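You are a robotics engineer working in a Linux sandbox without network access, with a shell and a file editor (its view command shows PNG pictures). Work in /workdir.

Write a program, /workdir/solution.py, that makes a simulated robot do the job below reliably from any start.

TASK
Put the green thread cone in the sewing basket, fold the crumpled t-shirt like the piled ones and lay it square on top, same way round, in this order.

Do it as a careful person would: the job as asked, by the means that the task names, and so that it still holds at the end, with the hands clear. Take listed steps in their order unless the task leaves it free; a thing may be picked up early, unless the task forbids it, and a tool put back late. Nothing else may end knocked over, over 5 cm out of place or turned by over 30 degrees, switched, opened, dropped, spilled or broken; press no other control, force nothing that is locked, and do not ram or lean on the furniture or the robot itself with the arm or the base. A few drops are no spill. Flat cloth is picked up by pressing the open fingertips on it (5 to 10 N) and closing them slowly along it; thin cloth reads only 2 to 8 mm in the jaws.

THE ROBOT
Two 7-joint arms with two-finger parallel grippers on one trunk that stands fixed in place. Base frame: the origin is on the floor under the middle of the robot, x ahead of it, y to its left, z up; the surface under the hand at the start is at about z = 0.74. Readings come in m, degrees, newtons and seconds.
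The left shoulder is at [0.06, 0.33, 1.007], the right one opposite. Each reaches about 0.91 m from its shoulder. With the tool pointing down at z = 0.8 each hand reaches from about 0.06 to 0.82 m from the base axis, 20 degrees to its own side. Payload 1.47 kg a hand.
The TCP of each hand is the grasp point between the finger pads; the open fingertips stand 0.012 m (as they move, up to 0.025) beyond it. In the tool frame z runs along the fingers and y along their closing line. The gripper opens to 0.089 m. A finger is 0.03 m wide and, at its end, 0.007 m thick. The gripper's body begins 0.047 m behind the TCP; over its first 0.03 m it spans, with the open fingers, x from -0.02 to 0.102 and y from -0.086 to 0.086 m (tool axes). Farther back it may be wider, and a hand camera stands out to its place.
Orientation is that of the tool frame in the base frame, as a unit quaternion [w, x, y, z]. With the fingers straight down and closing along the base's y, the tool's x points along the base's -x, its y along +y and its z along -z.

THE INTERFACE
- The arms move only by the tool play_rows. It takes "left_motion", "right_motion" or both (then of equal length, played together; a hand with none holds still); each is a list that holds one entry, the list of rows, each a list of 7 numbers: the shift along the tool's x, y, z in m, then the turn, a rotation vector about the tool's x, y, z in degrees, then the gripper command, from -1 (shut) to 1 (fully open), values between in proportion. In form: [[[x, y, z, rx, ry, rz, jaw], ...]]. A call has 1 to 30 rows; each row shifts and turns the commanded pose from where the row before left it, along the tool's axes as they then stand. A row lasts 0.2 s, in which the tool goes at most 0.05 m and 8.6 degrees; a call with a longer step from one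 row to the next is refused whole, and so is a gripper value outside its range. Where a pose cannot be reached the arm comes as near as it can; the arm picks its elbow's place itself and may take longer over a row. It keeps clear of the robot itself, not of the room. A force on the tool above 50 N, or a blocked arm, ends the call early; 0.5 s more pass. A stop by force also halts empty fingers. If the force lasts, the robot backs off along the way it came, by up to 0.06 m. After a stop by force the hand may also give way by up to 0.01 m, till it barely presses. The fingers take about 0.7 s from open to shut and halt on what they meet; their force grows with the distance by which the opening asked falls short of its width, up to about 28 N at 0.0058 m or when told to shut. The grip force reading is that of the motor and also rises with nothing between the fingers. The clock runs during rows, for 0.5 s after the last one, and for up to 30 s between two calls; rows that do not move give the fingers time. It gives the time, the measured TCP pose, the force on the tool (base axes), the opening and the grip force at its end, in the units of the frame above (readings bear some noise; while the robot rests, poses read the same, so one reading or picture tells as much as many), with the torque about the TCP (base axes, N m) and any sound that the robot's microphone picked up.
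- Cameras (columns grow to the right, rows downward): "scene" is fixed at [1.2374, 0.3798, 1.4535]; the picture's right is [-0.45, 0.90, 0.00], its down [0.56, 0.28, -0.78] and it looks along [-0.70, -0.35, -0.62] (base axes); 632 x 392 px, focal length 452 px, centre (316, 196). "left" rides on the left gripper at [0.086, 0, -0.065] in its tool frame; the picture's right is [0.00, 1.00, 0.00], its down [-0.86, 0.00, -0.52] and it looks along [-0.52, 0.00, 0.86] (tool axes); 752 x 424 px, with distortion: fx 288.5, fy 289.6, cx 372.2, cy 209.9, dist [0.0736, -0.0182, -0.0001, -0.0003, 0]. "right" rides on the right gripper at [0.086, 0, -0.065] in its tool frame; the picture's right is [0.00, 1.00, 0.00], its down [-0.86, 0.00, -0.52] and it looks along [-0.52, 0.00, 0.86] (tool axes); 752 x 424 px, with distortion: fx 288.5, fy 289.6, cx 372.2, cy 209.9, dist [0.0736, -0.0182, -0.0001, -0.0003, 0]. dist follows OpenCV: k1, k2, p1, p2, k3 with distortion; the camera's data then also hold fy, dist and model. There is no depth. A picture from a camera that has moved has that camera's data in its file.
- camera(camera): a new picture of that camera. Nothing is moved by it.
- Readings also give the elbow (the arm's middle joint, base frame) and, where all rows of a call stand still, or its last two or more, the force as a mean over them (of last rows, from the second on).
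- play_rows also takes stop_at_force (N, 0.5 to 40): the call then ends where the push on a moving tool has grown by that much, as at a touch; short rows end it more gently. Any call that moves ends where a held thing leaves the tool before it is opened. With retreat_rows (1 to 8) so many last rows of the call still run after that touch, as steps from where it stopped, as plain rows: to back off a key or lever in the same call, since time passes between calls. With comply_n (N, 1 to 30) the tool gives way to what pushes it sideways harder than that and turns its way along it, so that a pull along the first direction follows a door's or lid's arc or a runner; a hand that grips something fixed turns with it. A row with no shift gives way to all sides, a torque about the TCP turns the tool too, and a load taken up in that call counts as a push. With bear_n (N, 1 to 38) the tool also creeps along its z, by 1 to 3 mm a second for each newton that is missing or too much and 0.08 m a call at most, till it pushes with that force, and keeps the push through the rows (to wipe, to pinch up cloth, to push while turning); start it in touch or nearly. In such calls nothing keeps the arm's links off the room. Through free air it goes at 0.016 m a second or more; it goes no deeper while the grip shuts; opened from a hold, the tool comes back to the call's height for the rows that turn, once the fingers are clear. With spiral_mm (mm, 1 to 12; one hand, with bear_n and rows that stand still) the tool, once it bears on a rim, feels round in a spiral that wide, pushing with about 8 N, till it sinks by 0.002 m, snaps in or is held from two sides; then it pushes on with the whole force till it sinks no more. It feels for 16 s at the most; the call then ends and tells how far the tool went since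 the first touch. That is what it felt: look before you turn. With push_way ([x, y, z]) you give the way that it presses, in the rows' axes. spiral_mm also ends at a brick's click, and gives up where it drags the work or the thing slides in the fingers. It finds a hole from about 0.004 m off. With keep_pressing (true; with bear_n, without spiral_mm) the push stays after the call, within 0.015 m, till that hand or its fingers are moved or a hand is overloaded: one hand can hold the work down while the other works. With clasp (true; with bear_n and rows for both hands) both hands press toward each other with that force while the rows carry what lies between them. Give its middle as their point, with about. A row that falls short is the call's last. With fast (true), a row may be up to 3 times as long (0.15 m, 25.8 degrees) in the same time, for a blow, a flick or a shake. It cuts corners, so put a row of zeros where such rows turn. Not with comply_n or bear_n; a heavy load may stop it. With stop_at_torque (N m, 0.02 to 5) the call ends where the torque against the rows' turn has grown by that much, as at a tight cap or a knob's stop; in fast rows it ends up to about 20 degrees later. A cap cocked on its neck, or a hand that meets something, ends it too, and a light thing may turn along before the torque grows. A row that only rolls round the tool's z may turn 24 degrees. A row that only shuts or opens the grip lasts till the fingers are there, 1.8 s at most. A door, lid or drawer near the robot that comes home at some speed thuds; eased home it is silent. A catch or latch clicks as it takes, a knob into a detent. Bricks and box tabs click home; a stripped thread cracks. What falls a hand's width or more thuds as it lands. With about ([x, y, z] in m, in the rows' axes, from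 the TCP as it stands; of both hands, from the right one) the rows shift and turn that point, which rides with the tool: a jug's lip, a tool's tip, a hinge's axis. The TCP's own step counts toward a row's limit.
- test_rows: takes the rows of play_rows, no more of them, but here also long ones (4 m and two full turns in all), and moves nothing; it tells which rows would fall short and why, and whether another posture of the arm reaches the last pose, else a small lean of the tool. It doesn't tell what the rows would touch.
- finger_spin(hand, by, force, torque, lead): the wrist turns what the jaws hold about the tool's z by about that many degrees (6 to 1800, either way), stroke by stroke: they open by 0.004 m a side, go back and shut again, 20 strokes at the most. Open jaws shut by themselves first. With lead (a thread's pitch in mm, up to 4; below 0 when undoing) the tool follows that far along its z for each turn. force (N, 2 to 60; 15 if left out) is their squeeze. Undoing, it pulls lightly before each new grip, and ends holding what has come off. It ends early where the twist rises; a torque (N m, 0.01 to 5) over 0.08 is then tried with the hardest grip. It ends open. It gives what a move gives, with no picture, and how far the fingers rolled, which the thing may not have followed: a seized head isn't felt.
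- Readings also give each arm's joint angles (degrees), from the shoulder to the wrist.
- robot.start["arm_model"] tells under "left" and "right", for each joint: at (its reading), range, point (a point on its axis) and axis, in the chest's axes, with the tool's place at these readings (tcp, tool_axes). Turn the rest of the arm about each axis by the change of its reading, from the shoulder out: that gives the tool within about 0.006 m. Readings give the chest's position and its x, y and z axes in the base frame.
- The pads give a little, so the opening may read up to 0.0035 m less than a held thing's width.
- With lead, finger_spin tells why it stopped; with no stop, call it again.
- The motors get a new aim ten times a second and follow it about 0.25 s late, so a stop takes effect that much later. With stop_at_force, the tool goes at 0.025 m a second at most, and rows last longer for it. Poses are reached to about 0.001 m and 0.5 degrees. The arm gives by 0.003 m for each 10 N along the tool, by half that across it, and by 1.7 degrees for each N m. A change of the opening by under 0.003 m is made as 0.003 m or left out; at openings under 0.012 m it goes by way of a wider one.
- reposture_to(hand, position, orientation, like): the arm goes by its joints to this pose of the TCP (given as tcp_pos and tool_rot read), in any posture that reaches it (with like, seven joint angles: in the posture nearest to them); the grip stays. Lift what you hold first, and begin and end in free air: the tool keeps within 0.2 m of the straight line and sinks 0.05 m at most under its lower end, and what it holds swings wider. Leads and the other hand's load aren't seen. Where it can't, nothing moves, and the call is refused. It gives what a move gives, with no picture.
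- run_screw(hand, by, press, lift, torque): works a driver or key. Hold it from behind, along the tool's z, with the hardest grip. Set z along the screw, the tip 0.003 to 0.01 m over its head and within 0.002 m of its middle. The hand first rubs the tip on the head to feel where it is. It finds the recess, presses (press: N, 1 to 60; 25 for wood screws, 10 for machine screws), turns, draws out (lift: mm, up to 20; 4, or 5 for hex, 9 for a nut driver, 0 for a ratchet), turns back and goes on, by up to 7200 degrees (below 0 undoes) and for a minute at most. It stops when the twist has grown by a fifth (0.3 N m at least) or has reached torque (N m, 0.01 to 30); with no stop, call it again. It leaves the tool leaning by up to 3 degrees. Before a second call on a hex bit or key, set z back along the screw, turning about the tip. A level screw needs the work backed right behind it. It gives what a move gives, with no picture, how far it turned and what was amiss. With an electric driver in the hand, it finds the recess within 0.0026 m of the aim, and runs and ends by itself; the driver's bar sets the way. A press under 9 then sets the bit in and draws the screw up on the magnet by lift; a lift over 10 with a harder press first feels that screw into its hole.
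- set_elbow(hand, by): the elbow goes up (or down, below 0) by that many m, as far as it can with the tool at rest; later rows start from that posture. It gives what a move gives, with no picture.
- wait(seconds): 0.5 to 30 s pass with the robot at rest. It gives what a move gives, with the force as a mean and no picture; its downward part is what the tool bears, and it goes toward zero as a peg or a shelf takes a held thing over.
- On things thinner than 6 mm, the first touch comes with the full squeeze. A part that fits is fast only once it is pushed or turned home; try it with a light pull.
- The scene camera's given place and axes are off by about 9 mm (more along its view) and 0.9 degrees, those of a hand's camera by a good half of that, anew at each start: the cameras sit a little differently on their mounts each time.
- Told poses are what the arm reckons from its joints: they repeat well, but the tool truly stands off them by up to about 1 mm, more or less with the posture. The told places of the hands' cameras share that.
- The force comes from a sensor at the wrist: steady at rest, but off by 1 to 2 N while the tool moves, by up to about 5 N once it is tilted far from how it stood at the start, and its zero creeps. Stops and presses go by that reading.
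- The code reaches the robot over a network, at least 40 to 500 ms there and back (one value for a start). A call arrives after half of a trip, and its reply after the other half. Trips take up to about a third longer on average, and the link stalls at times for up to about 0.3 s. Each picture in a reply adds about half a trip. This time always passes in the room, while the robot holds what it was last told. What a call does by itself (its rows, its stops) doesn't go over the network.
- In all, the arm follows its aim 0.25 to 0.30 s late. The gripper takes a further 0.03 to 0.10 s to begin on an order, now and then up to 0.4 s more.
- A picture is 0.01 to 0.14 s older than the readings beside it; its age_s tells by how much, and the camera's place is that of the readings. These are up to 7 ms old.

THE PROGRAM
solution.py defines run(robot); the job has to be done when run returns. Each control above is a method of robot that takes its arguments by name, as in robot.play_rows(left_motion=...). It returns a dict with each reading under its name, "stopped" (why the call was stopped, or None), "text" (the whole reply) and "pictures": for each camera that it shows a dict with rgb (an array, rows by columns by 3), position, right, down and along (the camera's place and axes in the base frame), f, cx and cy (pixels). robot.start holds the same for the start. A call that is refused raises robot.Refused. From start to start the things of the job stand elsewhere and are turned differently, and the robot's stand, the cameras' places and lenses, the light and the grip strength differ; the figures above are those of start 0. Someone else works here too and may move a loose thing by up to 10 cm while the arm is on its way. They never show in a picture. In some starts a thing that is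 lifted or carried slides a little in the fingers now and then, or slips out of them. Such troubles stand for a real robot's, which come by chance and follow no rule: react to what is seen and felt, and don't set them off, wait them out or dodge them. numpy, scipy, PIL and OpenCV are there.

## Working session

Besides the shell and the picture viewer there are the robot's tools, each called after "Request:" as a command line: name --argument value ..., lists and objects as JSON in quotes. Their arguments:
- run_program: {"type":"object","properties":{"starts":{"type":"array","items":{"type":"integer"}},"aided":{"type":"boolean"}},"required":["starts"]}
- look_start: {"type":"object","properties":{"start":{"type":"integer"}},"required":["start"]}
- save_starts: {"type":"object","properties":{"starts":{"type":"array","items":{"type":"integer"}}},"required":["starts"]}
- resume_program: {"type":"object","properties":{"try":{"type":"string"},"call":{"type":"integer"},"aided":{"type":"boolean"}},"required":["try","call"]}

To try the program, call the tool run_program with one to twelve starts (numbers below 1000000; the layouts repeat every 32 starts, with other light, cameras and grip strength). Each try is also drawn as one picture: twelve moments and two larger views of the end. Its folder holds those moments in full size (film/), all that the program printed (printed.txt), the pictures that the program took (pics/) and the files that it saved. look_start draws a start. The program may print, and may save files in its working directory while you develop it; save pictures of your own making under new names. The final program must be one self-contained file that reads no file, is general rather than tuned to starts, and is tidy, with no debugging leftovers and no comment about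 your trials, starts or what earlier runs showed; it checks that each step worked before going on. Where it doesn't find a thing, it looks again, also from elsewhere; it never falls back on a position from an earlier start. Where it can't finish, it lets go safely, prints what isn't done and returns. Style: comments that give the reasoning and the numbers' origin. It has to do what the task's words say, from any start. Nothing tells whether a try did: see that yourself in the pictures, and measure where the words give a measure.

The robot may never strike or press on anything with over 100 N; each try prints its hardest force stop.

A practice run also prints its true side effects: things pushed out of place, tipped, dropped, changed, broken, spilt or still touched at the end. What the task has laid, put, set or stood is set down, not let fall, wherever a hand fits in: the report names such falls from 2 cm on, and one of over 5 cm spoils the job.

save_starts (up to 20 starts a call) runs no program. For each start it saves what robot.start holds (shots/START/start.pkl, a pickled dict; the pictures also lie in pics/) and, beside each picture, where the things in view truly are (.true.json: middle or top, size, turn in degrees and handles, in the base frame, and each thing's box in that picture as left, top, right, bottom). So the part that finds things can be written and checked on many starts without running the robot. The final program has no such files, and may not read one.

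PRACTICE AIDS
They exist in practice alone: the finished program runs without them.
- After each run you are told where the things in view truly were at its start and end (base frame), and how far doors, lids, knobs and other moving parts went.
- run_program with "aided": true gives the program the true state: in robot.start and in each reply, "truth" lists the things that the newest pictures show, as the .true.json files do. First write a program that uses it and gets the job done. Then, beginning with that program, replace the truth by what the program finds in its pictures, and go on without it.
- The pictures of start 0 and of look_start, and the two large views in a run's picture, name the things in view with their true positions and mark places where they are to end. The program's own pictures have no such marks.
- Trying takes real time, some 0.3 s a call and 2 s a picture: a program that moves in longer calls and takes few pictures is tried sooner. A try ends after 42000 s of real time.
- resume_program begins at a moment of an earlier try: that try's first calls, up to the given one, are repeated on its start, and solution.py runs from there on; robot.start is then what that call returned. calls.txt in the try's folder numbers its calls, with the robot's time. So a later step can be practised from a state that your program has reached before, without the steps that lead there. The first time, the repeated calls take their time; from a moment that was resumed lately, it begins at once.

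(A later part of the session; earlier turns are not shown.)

```bash
cd /workdir && ls && ls src dev runs | head -150 && wc -l src/* solution.py && cat dev/build.sh && cat dev/variants.py
```

```text
dev
pics
runs
shots
solution.py
src
start0
dev:
aid.py
all.sh
build.sh
c1.py
crop.py
dbg.py
ds.pkl
ds.py
e1.py
e2.py
e3.py
e4.py
e5.py
e6.py
e7.py
e8.py
f1.py
f2.py
f3.py
h1.py
ik.py
k1.py
k2.py
lay.py
layouts.pkl
lib.py
list.txt
m0.png
m1.png
m1.py
m2.png
m2.py
m3.png
mock.py
mont.py
mp.py
o1.py
seq.py
show.py
src_011
src_012
src_021
src_024
src_025
stack.py
t1.py
t2.py
t3.py
t4.py
t5.py
t6.py
truth.pkl
truth.py
v.png
v1.png
v2.png
v3.png
variants.py
x
xb.py
xmock.py

runs:
004_start1
005_start1
006_start1
006_start13
007_start1
007_start10
007_start13
007_start17
007_start23
007_start7
008_start1
008_start10
008_start11
008_start13
008_start17
008_start23
008_start7
008_start9
009_start0
009_start16
009_start22
009_start26
010_start0
010_start1
010_start10
010_start13
010_start16
010_start21
010_start22
010_start26
010_start27
010_start3
010_start4
010_start7
011_start0
011_start1
011_start10
011_start13
011_start16
011_start21
011_start22
011_start26
011_start27
011_start3
011_start4
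011_start7
012_start0
012_start1
012_start10
012_start13
012_start16
012_start21
012_start22
012_start26
012_start27
012_start3
012_start4
012_start7
013_start3
014_start3
015_start3
016_start3
017_start3
018_start3
019_start3
020_start3
021_start3
022_start3
023_start3
024_start3
025_start3

src:
a_core.py
b_see.py
c_shirt.py
d_bench.py
e_cone.py
f_spread.py
g_fold.py
h_stack.py
   310 src/a_core.py
   174 src/b_see.py
   225 src/c_shirt.py
   373 src/d_bench.py
   127 src/e_cone.py
   215 src/f_spread.py
   118 src/g_fold.py
   297 src/h_stack.py
  1934 solution.py
  3773 total
cd /workdir && cat src/[a-h]_*.py dev/aid.py dev/variants.py $1 > solution.py
VARIANTS = {}
for n in (0, 3, 16, 26): VARIANTS[n] = dict(SHORT=0.064, BITE=0.098, LOW=0.005)
for n in (1, 13, 22, 31): VARIANTS[n] = dict(SHORT=0.064, BITE=0.098, LOW=0.013)
for n in (9, 14, 24, 28): VARIANTS[n] = dict(SHORT=0.052, BITE=0.086, LOW=0.008)
LIMIT[0] = 760
def _after_take(s, r, p):
    log('   HELD', r, [s.arms.width(h) for h in HANDS])
    if r:
        for h in HANDS: s.arms.picture(h)
_wrap(Stacker, 'take', _after_take)
def side_look(s, r):
    bench, pile = s.bench, s.bench.pile
    try:
        bench.go_alone("right", within_reach("right", pose(pile.centre + 0.11 * pile.frame.left, bench.pile_top + 0.06, 270 + pile.frame.angle, 20 * pile.frame.left * -1, OPEN))); bench.view("right")
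    except Trouble: pass
_wrap(Stacker, 'lies_well', side_look)
```

```bash
cd /workdir && cat src/a_core.py
```

```text
"""Put the thread cone in the basket, then spread, fold and pile the t-shirt."""
import itertools

import cv2
import numpy as np
from scipy.ndimage import gaussian_filter1d
from scipy.optimize import least_squares
from scipy.spatial import cKDTree
from scipy.spatial.transform import Rotation

HANDS = ("left", "right")
SIDE = {"left": 1.0, "right": -1.0}
OTHER = {"left": "right", "right": "left"}
SHOULDER = {h: np.array([0.06, 0.33 * SIDE[h], 1.007]) for h in HANDS}
OPEN = 0.089          # widest opening of the jaws
TIP = 0.025           # fingertips beyond the TCP at openings under about 0.05 m
# The arm, from robot.start["arm_model"]: the wrist centre lies 0.247 m behind
# the TCP and 0.076 m to the side of the tool's axis. Stretched out it is
# 0.649 m from the shoulder, folded up 0.14 m; a margin is kept at both ends.
WRIST_BACK, WRIST_SIDE, SPAN_MIN, SPAN_MAX = 0.247, 0.076, 0.21, 0.625
UPPER_ARM, FOREARM = 0.298, 0.351


class Trouble(Exception):
    """A step did not work out; the caller may look again and retry."""


# ------------------------------------------------------------------ geometry

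def unit(v):
    v = np.asarray(v, float)
    return v / max(np.linalg.norm(v), 1e-9)


def perp(v):
    """v turned a quarter turn to the left."""
    return np.array([-v[1], v[0]])


def heading(v):
    return np.degrees(np.arctan2(v[1], v[0]))


def direction(degrees):
    return np.array([np.cos(np.radians(degrees)), np.sin(np.radians(degrees))])


def dist(a, b):
    return float(np.linalg.norm(np.subtract(a, b)))


def wrap(degrees):
    return (degrees + 180.0) % 360.0 - 180.0


# A pose is seven numbers: the point between the fingertips (x, y, z), the lean
# of the fingers from straight down toward +x and +y and the yaw (degrees), and
# the opening. At yaw 180 the jaws close along y and the camera is on the far
# side; that is also the middle of the last joint's range.
XY, Z, LEAN, YAW, GAP = slice(0, 2), 2, slice(3, 5), 5, 6


def pose(xy, z, yaw, lean=(0.0, 0.0), gap=0.0):
    return np.array([xy[0], xy[1], z, lean[0], lean[1], yaw, gap], float)


def changed(s, xy=None, z=None, yaw=None, lean=None, gap=None):
    s = s.copy()
    for part, value in ((XY, xy), (Z, z), (YAW, yaw), (LEAN, lean), (GAP, gap)):
        if value is not None:
            s[part] = value
    return s


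def tilt(lean):
    return cv2.Rodrigues(np.radians([lean[1], -lean[0], 0.0]))[0]


def axes(s):
    """The tool's axes as columns."""
    c, n = direction(s[YAW])
    return tilt(s[LEAN]) @ np.array([[-c, -n, 0.0], [-n, c, 0.0], [0.0, 0.0, -1.0]])


def tcp(s):
    return s[:3] - TIP * axes(s)[:, 2]


def backed(s, by):
    """The pose drawn back along the fingers."""
    s = s.copy()
    s[:3] -= by * axes(s)[:, 2]
    return s


def azimuth(hand, s):
    """The way that the arm points, seen from above."""
    return heading((backed(s, WRIST_BACK)[:3] - SHOULDER[hand])[:2])


def span(hand, s):
    """Distance from the shoulder to the wrist centre."""
    along = axes(s)[:, 2]
    w = s[:3] - (TIP + WRIST_BACK) * along - SHOULDER[hand]
    ahead = w @ along
    return float(np.hypot(ahead, np.linalg.norm(w - ahead * along) - WRIST_SIDE))


def reachable(hand, s):
    return SPAN_MIN <= span(hand, s) <= SPAN_MAX


def within_reach(hand, s):
    """The pose, its fingers leant away from (or toward) the shoulder as far as the reach asks, or as far as helps."""
    out = unit(s[XY] - SHOULDER[hand][:2])
    sign = 1.0 if span(hand, s) > SPAN_MAX else -1.0
    for extra in np.arange(0.0, 80.0, 2.0):
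        t = changed(s, lean=s[LEAN] + sign * extra * out)
        if reachable(hand, t):
            break
    return t


def far_out(hand, xy, z):
    """Whether a hand would have to lean by more than 70 degrees to get to a place."""
    return span(hand, pose(xy, z, 180.0, 70 * unit(xy - SHOULDER[hand][:2]))) > SPAN_MAX - 0.005


def yaw_strain(hand, s):
    """Roughly the last joint's angle; it ends at 175 degrees either way."""
    return abs(s[YAW] - 180.0 - azimuth(hand, s))


def yaws_closing_along(hand, xy, way):
    """The yaws, nearest to the middle of the range first, at which the jaws close along way."""
    middle = 180.0 + heading(np.asarray(xy) - SHOULDER[hand][:2])
    first = middle + wrap(2 * (heading(way) - 90.0 - middle)) / 2
    second = first + (180.0 if first < middle else -180.0)
    return [yaw for yaw in (first, second) if abs(yaw - middle) < 155.0]


def finger_drop(s):
    """How far the lowest corner of a finger (0.03 m wide, 0.007 m thick) is under the pose's point."""
    R = axes(s)
    return 0.015 * abs(R[2, 0]) + (s[GAP] / 2 + 0.007) * abs(R[2, 1])


def tip_retreat(gap):
    """The fingers swing on links 0.055 m long: fully open, their tips stand 0.013 m farther back than TIP says."""
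    return 0.055 - np.sqrt(0.055 ** 2 - (gap / 2 - 0.009) ** 2)


def hand_points(s):
    """Corners of the fingertips, then of the knuckles, the gripper's body and its camera, from the data sheet."""
    outer, half = s[GAP] / 2 + 0.007, 0.05 + s[GAP] * 0.4
    corners = [(x, y, TIP) for x in (-0.012, 0.012) for y in (-outer, outer)]
    corners += [(x, y, -0.02) for x in (-0.015, 0.015) for y in (-outer - 0.014, outer + 0.014)]
    corners += [(x, y, -0.047) for x in (-0.02, 0.03) for y in (-half, 0.0, half)]
    corners += [(x, y, z) for x in (0.065, 0.102) for y in (-0.022, 0.022) for z in (-0.047, -0.085)]
    return tcp(s) + np.array(corners) @ axes(s).T


# The hand as a chain of balls in the tool's axes: x, y, z and radius.
HAND_BALLS = np.array([(0, 0, 0.01, 0.022), (0, 0, -0.03, 0.03), (0, 0.04, -0.07, 0.032), (0, -0.04, -0.07, 0.032),
                       (0.085, 0, -0.068, 0.03), (0.06, 0, -0.12, 0.025), (0, 0, -0.12, 0.055),
                       (0, 0, -0.18, 0.055), (0, 0, -0.25, 0.06)])


def arm_balls(hand, s):
    """Middles and radii of balls that cover hand and forearm, with the elbow up."""
    R, point = axes(s), tcp(s)
    wrist = point - WRIST_BACK * R[:, 2]
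    back = SHOULDER[hand] - wrist
    wrist = wrist + WRIST_SIDE * unit(back - (back @ R[:, 2]) * R[:, 2])
    out, length = unit(wrist - SHOULDER[hand]), np.clip(dist(wrist, SHOULDER[hand]), 0.1, 0.645)
    ahead = (UPPER_ARM ** 2 - FOREARM ** 2 + length ** 2) / (2 * length)
    rise = np.sqrt(max(UPPER_ARM ** 2 - ahead ** 2, 0.0))
    elbow = SHOULDER[hand] + ahead * out + rise * unit((0, 0, 1) - out[2] * out)
    middles = np.vstack([point + HAND_BALLS[:, :3] @ R.T, np.linspace(wrist, elbow, 6)])
    return middles, np.r_[HAND_BALLS[:, 3], [0.06] * 6]


def gap_between(a, b):
    """Free space between two sets of balls."""
    return float((np.linalg.norm(a[0][:, None] - b[0][None], axis=2) - a[1][:, None] - b[1][None]).min())


# -------------------------------------------------------------------- motion

class Arms:
    """Moves the hands through poses and keeps track of what was commanded."""

    def __init__(self, robot):
        self.robot = robot
        self.reading = robot.start
        self.at = {}
        for hand in HANDS:
            self.at[hand] = self.measured(hand, self.width(hand) if self.width(hand) > 0.012 else 0.0)

    def width(self, hand):
        return self.reading[hand + "_gripper_width"]

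    def force(self, hand):
        return np.array(self.reading[hand + "_force"], float)

    def holds(self, hand):
        """Empty jaws read 0.0000 m when shut, the thinnest hold of cloth 0.0015 m."""
        return self.at[hand][GAP] == 0.0 and self.width(hand) > 0.0006

    def measured(self, hand, gap):
        w, x, y, z = self.reading[hand + "_tool_rot"]
        R = Rotation.from_quat([x, y, z, w]).as_matrix()
        along = R[:, 2]
        lean = unit(along[:2]) * np.degrees(np.arctan2(np.hypot(*along[:2]), -along[2]))
        tip = np.array(self.reading[hand + "_tcp_pos"]) + TIP * along
        s = pose(tip, tip[2], heading(-(tilt(lean).T @ R)[:2, 0]), lean, gap)
        # Of the yaws that differ by whole turns, the last joint tells the true one.
        near = 180.0 + azimuth(hand, s) + SIDE[hand] * self.reading[hand + "_joint angles"][6]
        s[YAW] = near + wrap(s[YAW] - near)
        return s

    def order(self, control, **arguments):
        try:
            self.reading = control(**arguments)
        except self.robot.Refused as refusal:
            raise Trouble(str(refusal))

    def picture(self, camera):
        return self.robot.camera(camera=camera)["pictures"][camera]

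    def steps(self, paths, step, turn):
        """Poses for each row; both hands pass their waypoints together."""
        rows = {h: [self.at[h]] for h in paths}
        for goals in zip(*paths.values()):
            moves = {h: goal - rows[h][-1] for h, goal in zip(paths, goals)}
            count = 1
            for move in moves.values():
                angle = np.hypot(np.linalg.norm(move[LEAN]), move[YAW]) + 0.3 * np.linalg.norm(move[LEAN])
                length = np.linalg.norm(move[:3]) + TIP * np.radians(np.linalg.norm(move[LEAN]))
                count = max(count, int(np.ceil(max(length / step, angle / turn) - 1e-6)))
            for hand, move in moves.items():
                first = rows[hand][-1]
                rows[hand] += [first + move * k / count for k in range(1, count + 1)]
        return rows

    @staticmethod
    def encode(poses):
        rows = []
        for a, b in zip(poses, poses[1:]):
            R = axes(a)
            spin = np.degrees(Rotation.from_matrix(R.T @ axes(b)).as_rotvec())
            jaw = np.clip(2 * b[GAP] / OPEN - 1, -1, 1)
            rows.append([float(v) for v in (*(R.T @ (tcp(b) - tcp(a))), *spin, jaw)])
        return [rows]

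    def apart(self, **paths):
        """The least free space between the arms on these paths."""
        rows = self.steps(paths, 0.04, 20.0)
        count = len(next(iter(rows.values())))
        left, right = (rows.get(h, [self.at[h]] * count)[1:] for h in HANDS)
        return min(gap_between(arm_balls("left", a), arm_balls("right", b)) for a, b in zip(left, right))

    def feasible(self, **paths):
        """Whether the arms stay apart on these paths and the robot finds no fault with them."""
        if self.apart(**paths) < 0.005:
            return False
        rows = self.steps(paths, 0.12, 30.0)
        try:
            reply = self.robot.test_rows(**{h + "_motion": self.encode(r[:31]) for h, r in rows.items()})
        except self.robot.Refused:
            return False
        return "short" not in reply["text"]

    def move(self, step=0.045, turn=8.0, touch=None, **paths):
        """Play the paths. With touch (N) a contact ends the move, and True is returned."""
        rows = self.steps(paths, step, turn)
        count = len(next(iter(rows.values()))) - 1
        options = {"stop_at_force": touch} if touch else {}
        for first in range(0, count, 30):
            part = {h: r[first:first + 31] for h, r in rows.items()}
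            self.order(self.robot.play_rows, **{h + "_motion": self.encode(r) for h, r in part.items()}, **options)
            stopped = self.reading["stopped"]
            short = "out of reach" in self.reading["text"]
            for hand, poses in part.items():
                gap = poses[-1][GAP]
                if stopped or short:
                    gap = min(poses, key=lambda s: dist(tcp(s), self.reading[hand + "_tcp_pos"]))[GAP]
                self.at[hand] = self.measured(hand, gap) if stopped or short else poses[-1]
            if stopped and touch and "as much as was asked" in stopped:
                return True
            if stopped:
                raise Trouble(stopped)
            if short and any(dist(self.at[h][:3], p[-1][:3]) > 0.008 for h, p in part.items()):
                raise Trouble("an arm fell short of its goal")
        return False

    def untwist(self, hand):
        """With the upper arm upright, joints 1 and 3 drift against each other, and in time run into their ends."""
        if abs(self.reading[hand + "_joint angles"][2]) > 18:
            self.reset(hand, self.at[hand])

    def reset(self, hand, s):
        """Go to a pose by the joints, into the plain posture: elbow up, wrist untwisted."""
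        x, y, z, w = Rotation.from_matrix(axes(s)).as_quat()
        like = [-SIDE[hand] * azimuth(hand, s), -10.0, 0.0, 115.0, 0.0, 70.0,
                SIDE[hand] * (s[YAW] - 180.0 - azimuth(hand, s))]
        self.order(self.robot.reposture_to, hand=hand, position=[float(v) for v in tcp(s)],
                   orientation=[float(v) for v in (w, x, y, z)], like=[float(v) for v in like])
        gap = self.at[hand][GAP]
        self.at[hand] = self.measured(hand, gap) if self.reading["stopped"] else changed(s, gap=gap)
```

```bash
cd /workdir && cat src/b_see.py src/c_shirt.py
```

```text
# -------------------------------------------------------------------- seeing

CELL = 0.002          # side of a cell in the maps of the table; about a pixel from 0.55 m up
ORIGIN = np.array([0.08, -1.05])
SHAPE = (560, 1050)   # cells along x and along y: everything that the arms can get near

# Hue (degrees), least saturation and least brightness (of 255). In pictures
# under all lights the shirts had hue 31-45 and saturation over 165, the table
# saturation under 90.
YELLOW, BLUE, GREEN, RED = (28, 56, 128, 45), (192, 225, 95, 50), (95, 165, 80, 22), (-15, 22, 125, 110)


def to_cell(xy):
    """OpenCV's (column, row) of a place in the maps."""
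    return ((np.asarray(xy) - ORIGIN) / CELL)[..., ::-1]


def to_place(cell):
    return np.asarray(cell, float)[..., ::-1] * CELL + ORIGIN


def filled(*polygons):
    mask = np.zeros(SHAPE, np.uint8)
    for polygon in polygons:
        cv2.fillPoly(mask, [np.round(to_cell(polygon) * 8).astype(np.int32)], 1, shift=3)
    return mask > 0


def morph(mask, operation, radius):
    size = 2 * int(round(radius / CELL)) + 1
    disc = cv2.getStructuringElement(cv2.MORPH_ELLIPSE, (size, size))
    return cv2.morphologyEx(mask.astype(np.uint8), operation, disc) > 0


def outlines(mask, least_area):
    """Outer outlines in the base frame, the largest first, each running anticlockwise seen from above."""
    found = cv2.findContours(mask.astype(np.uint8), cv2.RETR_EXTERNAL, cv2.CHAIN_APPROX_NONE)[0]
    found = [to_place(c[:, 0]) for c in found if cv2.contourArea(c) * CELL ** 2 >= least_area]
    found = [c if cv2.contourArea(c.astype(np.float32), True) > 0 else c[::-1] for c in found]
    return sorted(found, key=area, reverse=True)


def area(polygon):
    return cv2.contourArea(np.asarray(polygon, np.float32))


def middle(polygon):
    m = cv2.moments(np.asarray(polygon, np.float32))
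    return np.array([m["m10"], m["m01"]]) / m["m00"]


def depth_in(polygon, xy):
    """Distance from a place to the polygon's edge; below zero outside."""
    return cv2.pointPolygonTest(np.asarray(polygon, np.float32), (float(xy[0]), float(xy[1])), True)


def box_around(polygon):
    """Middle, way of the long side, length and width of the smallest box round a polygon."""
    centre, (a, b), angle = cv2.minAreaRect(np.asarray(polygon, np.float32) * 1000)
    way = direction(angle if a >= b else angle + 90)
    return np.array(centre) / 1000, way, max(a, b) / 1000, min(a, b) / 1000


def rectangle(centre, way, length, width):
    return np.array([centre + i * way * length / 2 + j * perp(way) * width / 2
                     for i, j in ((1, 1), (-1, 1), (-1, -1), (1, -1))])


def coloured(rgb, colour):
    low, high, saturation, brightness = colour
    hsv = cv2.cvtColor(rgb, cv2.COLOR_RGB2HSV_FULL)
    hue = (hsv[..., 0] * (360 / 256) - low) % 360
    return (hue <= high - low) & (hsv[..., 1] >= saturation) & (hsv[..., 2] >= brightness)


class View:
    """A picture with its camera. fix is the camera's shift and turn on its mount, in its own axes."""

    def __init__(self, picture, fix=np.zeros(6)):
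        self.picture = picture
        self.rgb = cv2.GaussianBlur(np.ascontiguousarray(picture["rgb"]), (0, 0), 0.7)
        self.K = np.array([[picture["f"], 0, picture["cx"]], [0, picture.get("fy", picture["f"]), picture["cy"]],
                           [0, 0, 1.0]])
        self.lens = np.array(picture.get("dist", np.zeros(5)), float)
        self.mount(fix)

    def mount(self, fix):
        told = np.array([self.picture[k] for k in ("right", "down", "along")], float).T
        self.position = np.array(self.picture["position"], float) + told @ fix[:3]
        self.axes = told @ cv2.Rodrigues(np.array(fix[3:], float))[0]

    def pixels(self, points):
        local = (np.asarray(points, float) - self.position) @ self.axes
        ahead = local[..., 2]
        x, y = (local[..., i] / np.maximum(ahead, 1e-3) for i in (0, 1))
        r2 = x * x + y * y
        k1, k2, p1, p2, k3 = self.lens
        gain = 1 + r2 * (k1 + r2 * (k2 + r2 * k3))
        u = self.K[0, 0] * (x * gain + 2 * p1 * x * y + p2 * (r2 + 2 * x * x)) + self.K[0, 2]
        v = self.K[1, 1] * (y * gain + p1 * (r2 + 2 * y * y) + 2 * p2 * x * y) + self.K[1, 2]
        # Far outside the picture the lens formula folds back on itself.
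        return np.where((r2 < 3.0)[..., None], np.stack([u, v], -1), -1000.0)

    def rays(self, pixels):
        flat = cv2.undistortPoints(np.asarray(pixels, float).reshape(-1, 1, 2), self.K, self.lens)[:, 0]
        return np.c_[flat, np.ones(len(flat))] @ self.axes.T

    def places(self, pixels, z):
        """Where the pixels' rays meet the level z."""
        rays = self.rays(pixels)
        return self.position[:2] + rays[:, :2] * ((z - self.position[2]) / np.minimum(rays[:, 2:], -1e-3))

    def map(self, z):
        """The picture laid on the level z, black where the camera doesn't see."""
        rows, columns = np.mgrid[:SHAPE[0], :SHAPE[1]]
        points = np.stack([rows * CELL + ORIGIN[0], columns * CELL + ORIGIN[1], np.full(SHAPE, z)], -1)
        return cv2.remap(self.rgb, self.pixels(points).astype(np.float32), None, cv2.INTER_LINEAR)

    def shows(self, outline, z):
        """Whether an outline is whole: it runs neither along the picture's border nor along a black finger."""
        u, v = self.pixels(np.c_[outline, np.full(len(outline), z)]).T
        rows, columns = self.rgb.shape[:2]
        if u.min() < 5 or v.min() < 5 or u.max() > columns - 6 or v.max() > rows - 6:
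            return False
        black = cv2.dilate((self.rgb.max(2) < 45).astype(np.uint8), np.ones((11, 11)))
        return (black[v.astype(int), u.astype(int)] * (v > 0.6 * rows)).sum() < 6

    def blobs(self, colour, least):
        """The pixels of each patch of a colour."""
        count, labels, stats, _ = cv2.connectedComponentsWithStats(coloured(self.rgb, colour).astype(np.uint8))
        return [np.argwhere(labels == k)[:, ::-1].astype(float) for k in range(1, count) if stats[k, 4] >= least]

    def spot(self, colour, near, within):
        """The middle pixel of the largest patch of a colour within so many m of a point, or None."""
        aim = self.pixels(near)
        reach = within * self.K[0, 0] / dist(near, self.position)
        close = [b for b in self.blobs(colour, 8) if dist(b.mean(0), aim) < reach]
        return max(close, key=len).mean(0) if close else None


def near_edge(rgb, xy):
    """The x of the table's near edge: going from a place toward the robot, where the pale, smooth top ends."""
    column, row = to_cell(xy).astype(int)
    band = np.ascontiguousarray(rgb[:row, column - 150:column + 150])
    hsv = cv2.cvtColor(band, cv2.COLOR_RGB2HSV_FULL)
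    pale = (hsv[..., 1] < 110) & (hsv[..., 2] > 70)
    level = np.median(hsv[-60:, :, 2][pale[-60:]])
    top = pale & (hsv[..., 2] > 0.78 * level)
    for colour in (YELLOW, BLUE, GREEN):
        top |= coloured(band, colour)
    off = np.nonzero(top.mean(1) < 0.45)[0]
    return ORIGIN[0] + CELL * (off[-1] if len(off) else 0)


def patches(rgb, colour, least_area):
    """Outlines of a colour in a map; specks are dropped, and seams and shadows closed."""
    mask = morph(coloured(rgb, colour), cv2.MORPH_CLOSE, 0.004)
    return outlines(morph(mask, cv2.MORPH_OPEN, 0.004), least_area)


def mark_on(rgb, outline, colour, least):
    """The middle of what is printed in a colour within an outline, if it has so many cells."""
    cells = np.argwhere(coloured(rgb, colour) & morph(filled(outline), cv2.MORPH_DILATE, 0.01))
    return to_place(np.median(cells, 0)[::-1]) if len(cells) >= least else None


def words_on(rgb, outline):
    """The middle of the lettering. Its thin green strokes blur into the yellow: they are just the greenest cells."""
    cells = np.argwhere(morph(filled(outline), cv2.MORPH_ERODE, 0.014)
                        & (cv2.cvtColor(rgb, cv2.COLOR_RGB2HSV_FULL)[..., 1] > 110))
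    red, green, _ = rgb[tuple(cells.T)].T + 1.0
    return to_place(np.median(cells[np.argsort(green / red)[-100:]], 0)[::-1])


# ----------------------------------------------------------------- the shirt

# The flat shirt as the hand camera measures it, in m from the middle of the hem
# (up the shirt, across it): hem corner, armpit, the cuff's two corners, neck.
HEM, ARMPIT, CUFF, SLEEVE, NECK = np.array([(0.0, 0.153), (0.251, 0.155), (0.234, 0.189), (0.309, 0.236),
                                            (0.426, 0.055)])
LENGTH = NECK[0]
FLOWER = np.array([0.304, 0.0])
PATTERN = np.array([p * (1, -1) for p in (HEM, ARMPIT, CUFF, SLEEVE, NECK)] + [NECK, SLEEVE, CUFF, ARMPIT, HEM])


def sampled(polygon, step):
    """Evenly spaced points round an anticlockwise polygon, and their outward normals."""
    closed = np.vstack([polygon, polygon[:1]])
    run = np.r_[0, np.cumsum(np.linalg.norm(np.diff(closed, axis=0), axis=1))]
    at = np.arange(step / 2, run[-1], step)
    points = np.stack([np.interp(at, run, closed[:, i]) for i in (0, 1)], 1)
    along = np.roll(points, -1, 0) - np.roll(points, 1, 0)
    along /= np.maximum(np.linalg.norm(along, axis=1, keepdims=True), 1e-9)
    return points, along[:, ::-1] * (1, -1)


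class Frame:
    """Places on the table by their distance from an origin, along a way and to its left."""

    def __init__(self, origin, angle):
        self.origin, self.angle = np.array(origin, float), wrap(angle)
        self.up = direction(angle)
        self.left = perp(self.up)

    def turned(self, local):
        return np.asarray(local, float) @ np.array([self.up, self.left])

    def place(self, local):
        return self.origin + self.turned(local)

    def local(self, xy):
        return (np.asarray(xy, float) - self.origin) @ np.array([self.up, self.left]).T


class Corner:
    """A corner of the cloth's outline. share is the part of a disc round it that is cloth: 1/4 at a right angle."""

    def __init__(self, xy, inward, share):
        self.xy, self.inward, self.share = xy, inward, share
        self.held = xy + 0.014 * inward       # half a finger's width in: the middle of a pinch on it


class Cloth:
    """The shirt as it lies: its outline and, if it shows, the red dot of its print."""

    def __init__(self, outline, dot):
        self.outline, self.dot = outline, dot
        self.points, self.normals = sampled(gaussian_filter1d(outline, 1.5, axis=0, mode="wrap"), 0.004)
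        self.inside = to_place(np.argwhere(filled(outline)[::2, ::2])[:, ::-1] * 2)
        radius = 0.03
        near = cKDTree(self.inside).query_ball_point(self.points, radius)
        self.shares = np.array([len(n) for n in near]) * (2 * CELL) ** 2 / (np.pi * radius ** 2)
        self.inwards = np.array([unit(self.inside[n].mean(0) - p) for n, p in zip(near, self.points)])

    def corner(self, way, near=None, within=np.inf):
        """The corner that stands out farthest along a way, within a distance of a place; or None."""
        merit = self.points @ unit(way) - 0.15 * self.shares
        if near is not None:
            merit[np.linalg.norm(self.points - near, axis=1) > within] = -np.inf
        i = np.argmax(merit)
        if np.isinf(merit[i]) or (near is not None and self.shares[i] > 0.44):
            return None
        return self.corner_at(i)

    def extremes(self):
        """The two corners farthest apart, and the one that lies farthest from the line between them."""
        apart = np.linalg.norm(self.points[:, None] - self.points[None], axis=2)
        a, b = self.points[list(np.unravel_index(np.argmax(apart), apart.shape))]
        aside = max((self.corner(side * perp(b - a)) for side in (1, -1)), key=lambda c: abs((c.xy - a) @ perp(b - a)))
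        return self.corner(a - b), self.corner(b - a), aside

    def corner_at(self, i):
        return Corner(self.points[i], self.inwards[i], self.shares[i])

    def sharpest(self):
        """Corners on all sides, the sharpest first: a heap's sharp corners are true ones, its round ones folds."""
        return sorted((self.corner(direction(angle)) for angle in range(0, 360, 45)), key=lambda corner: corner.share)

    def sleeves(self):
        """Likely tips of sleeves, the surest first. An armpit makes a notch, with the sleeve on its short side."""
        points, count = self.points, len(self.points)
        hull = np.sort(cv2.convexHull(points.astype(np.float32), returnPoints=False)[:, 0])
        found = []
        for first, last in zip(hull, np.r_[hull[1:], hull[0] + count]):
            bay = points[np.arange(first, last + 1) % count]
            depths = (bay - bay[0]) @ perp(unit(bay[-1] - bay[0]))
            notch = bay[np.argmax(depths)]
            end, onward = min((first, -1), (last, 1), key=lambda e: dist(points[e[0] % count], notch))
            if depths.max() > 0.02 and dist(points[end % count], notch) < 0.13:
                # The corner beside the notch may be the cuff's lower one; the tip is sharper and up to 0.11 m on.
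                near = (end + onward * np.arange(-3, 28)) % count
                tip = near[np.argmin(self.shares[near] + 0.0008 * np.arange(len(near)))]
                found.append((depths.max(), notch, self.corner_at(tip)))
        return [(notch, tip) for _, notch, tip in sorted(found, key=lambda sleeve: -sleeve[0])]


class Band:
    """Folded cloth between two long edges that run about along a frame.

    Its own frame starts in the middle of the end behind. bulge is how far any cloth stands out beside the edges."""

    def __init__(self, cloth, frame):
        local, facing = frame.local(cloth.points), cloth.normals @ frame.left
        low, high = local[:, 0].min(), local[:, 0].max()
        inner = (local[:, 0] > low + 0.02) & (local[:, 0] < high - 0.04)
        edges = [local[inner & (side * facing > 0.7)] for side in (1, -1)]
        if min(map(len, edges)) < 15:
            raise Trouble("the folded shirt has no straight edges")
        left, right = (np.polyfit(*edge.T, 1) for edge in edges)
        slope, offset = (left + right) / 2
        frame = Frame(frame.place((low, offset + slope * low)), frame.angle + np.degrees(np.arctan(slope)))
        local = frame.local(cloth.points)
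        end = np.median(local[(local[:, 0] < 0.04) & (abs(local[:, 1]) < 0.065), 0])
        self.frame = Frame(frame.place((end, 0)), frame.angle)
        self.length, self.width = local[:, 0].max() - end, np.polyval(left - right, (low + high) / 2)
        self.bulge = abs(local[:, 1]).max() - self.width / 2
        self.centre = self.frame.place((self.length / 2, 0))


class Fit:
    """The flat pattern laid over the cloth so that as much of its edge as possible runs along the cloth's."""

    STEP = 0.008
    points, normals = sampled(PATTERN, STEP)

    def __init__(self, cloth, guess=None):
        self.cloth = cloth
        # An edge point counts as near only if it also faces the same way.
        self.tree = cKDTree(np.c_[cloth.points, 0.015 * cloth.normals])
        self.frame = max((self.refined(frame) for frame in ([guess] if guess else self.guesses())), key=self.score)
        self.on_edge = self.nearest(self.frame)[0] < 0.011

    def guesses(self):
        """Each pair of like-facing edge points votes for a place of the pattern, at each of 72 angles."""
        centre = np.array([0.55 * LENGTH, 0.0])
        low = middle(self.cloth.outline) - 0.3
        votes = []
        for angle in range(0, 360, 5):
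            frame = Frame((0, 0), angle)
            i, j = np.nonzero(frame.turned(self.normals) @ self.cloth.normals.T > 0.94)
            cells = (self.cloth.points[j] - frame.turned(self.points - centre)[i] - low) / 0.01
            count = np.histogram2d(*cells.T, bins=60, range=[(0, 60)] * 2)[0].astype(np.float32)
            count = cv2.GaussianBlur(count, (0, 0), 0.8)
            peaks = np.argwhere((count == cv2.dilate(count, np.ones((5, 5)))) & (count > 0.6 * count.max()))
            votes += [(count[tuple(p)], low + 0.01 * (p + 0.5) - frame.turned(centre), angle) for p in peaks]
        votes.sort(key=lambda vote: -vote[0])
        return [Frame(origin, angle) for _, origin, angle in votes[:60]]

    def nearest(self, frame):
        return self.tree.query(np.c_[frame.place(self.points), 0.015 * frame.turned(self.normals)])

    def refined(self, frame):
        for reach in (0.016, 0.013, 0.010, 0.008, 0.008):
            apart, j = self.nearest(frame)
            weight = 1 / (1 + (apart / reach) ** 4)
            arm, normal = frame.turned(self.points), frame.turned(self.normals)
            A = np.c_[normal, arm[:, 0] * normal[:, 1] - arm[:, 1] * normal[:, 0]]
            miss = ((self.cloth.points[j] - frame.origin - arm) * normal).sum(1)
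            step = np.linalg.solve(A.T @ (A * weight[:, None]) + np.diag([0.5, 0.5, 0.02]), A.T @ (miss * weight))
            frame = Frame(frame.origin + step[:2], frame.angle + np.degrees(step[2]))
        return frame

    def area_outside(self, frame):
        """Cloth more than 0.01 m outside of the pattern, in square metres."""
        local = frame.local(self.cloth.inside[::4])
        apart, j = cKDTree(self.points).query(local)
        out = (apart > 0.01) & (((local - self.points[j]) * self.normals[j]).sum(1) > 0)
        return out.sum() * 4 * (2 * CELL) ** 2

    def shows_print(self, frame):
        return self.cloth.dot is not None and dist(self.cloth.dot, frame.place(FLOWER)) < 0.03

    def score(self, frame):
        edge = (1 / (1 + (self.nearest(frame)[0] / 0.01) ** 4)).sum() * self.STEP
        return edge - 15 * self.area_outside(frame) + 0.15 * self.shows_print(frame)

    def share(self, where):
        """The part of the pattern's edge, where a condition on (up, across) holds, that was found."""
        return self.on_edge[where(*self.points.T)].mean()

    def face_up(self):
        """Whether the front is on top; None if the chest is not spread out enough to tell."""
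        chest = self.frame.place([FLOWER + (0.06, 0.0), FLOWER + (0.0, 0.05), FLOWER - (0.0, 0.05)])
        if min(depth_in(self.cloth.outline, p) for p in chest) < 0.0:
            return None
        return True if self.shows_print(self.frame) else False if self.cloth.dot is None else None

    def hem_corner(self, side):
        return self.cloth.corner(self.frame.turned((-1, side)), self.frame.place(HEM * (1, side)), 0.05)

    def sleeve_tip(self, side):
        return self.cloth.corner(self.frame.turned((0.35, side)), self.frame.place(SLEEVE * (1, side)), 0.07)

    def outermost(self, side):
        """The tip of a sleeve, or of what shows of it if it is tucked in."""
        up, across = self.frame.local(self.cloth.points).T
        merit = np.where((up > 0.29) & (up < 0.345), side * across + 0.35 * up, -np.inf)
        return self.cloth.corner_at(np.argmax(merit))

    def side_edge(self, side, low, high):
        """How far out the cloth's edge lies on one side, at each of its points between two lengths from the hem."""
        up, across = self.frame.local(self.cloth.points).T
        return side * across[(up > low) & (up < high) & (side * across > 0.03)
                             & (side * self.cloth.normals @ self.frame.left > 0.5)]

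    def side_share(self, side, low, high):
        return self.share(lambda up, across: (up > low) & (up < high) & (side * across > 0.05))

    def shows_hem(self):
        """Folded front to back, the shirt has a straight end of the same width, but no sleeves stand out."""
        return (self.share(lambda up, across: up < 0.002) > 0.7 and np.ptp(self.cloth.points @ self.frame.left) > 0.36
                and min(self.side_share(side, 0.002, 0.1) for side in (1, -1)) > 0.7)

    def shows_sleeves(self):
        """One sleeve and its shoulder in full are enough to tell where the other one's tip is."""
        return self.score(self.frame) > 0.55 and (
            max(self.side_share(side, CUFF[0], LENGTH) for side in (1, -1)) > 0.55 or self.shows_hem())
```

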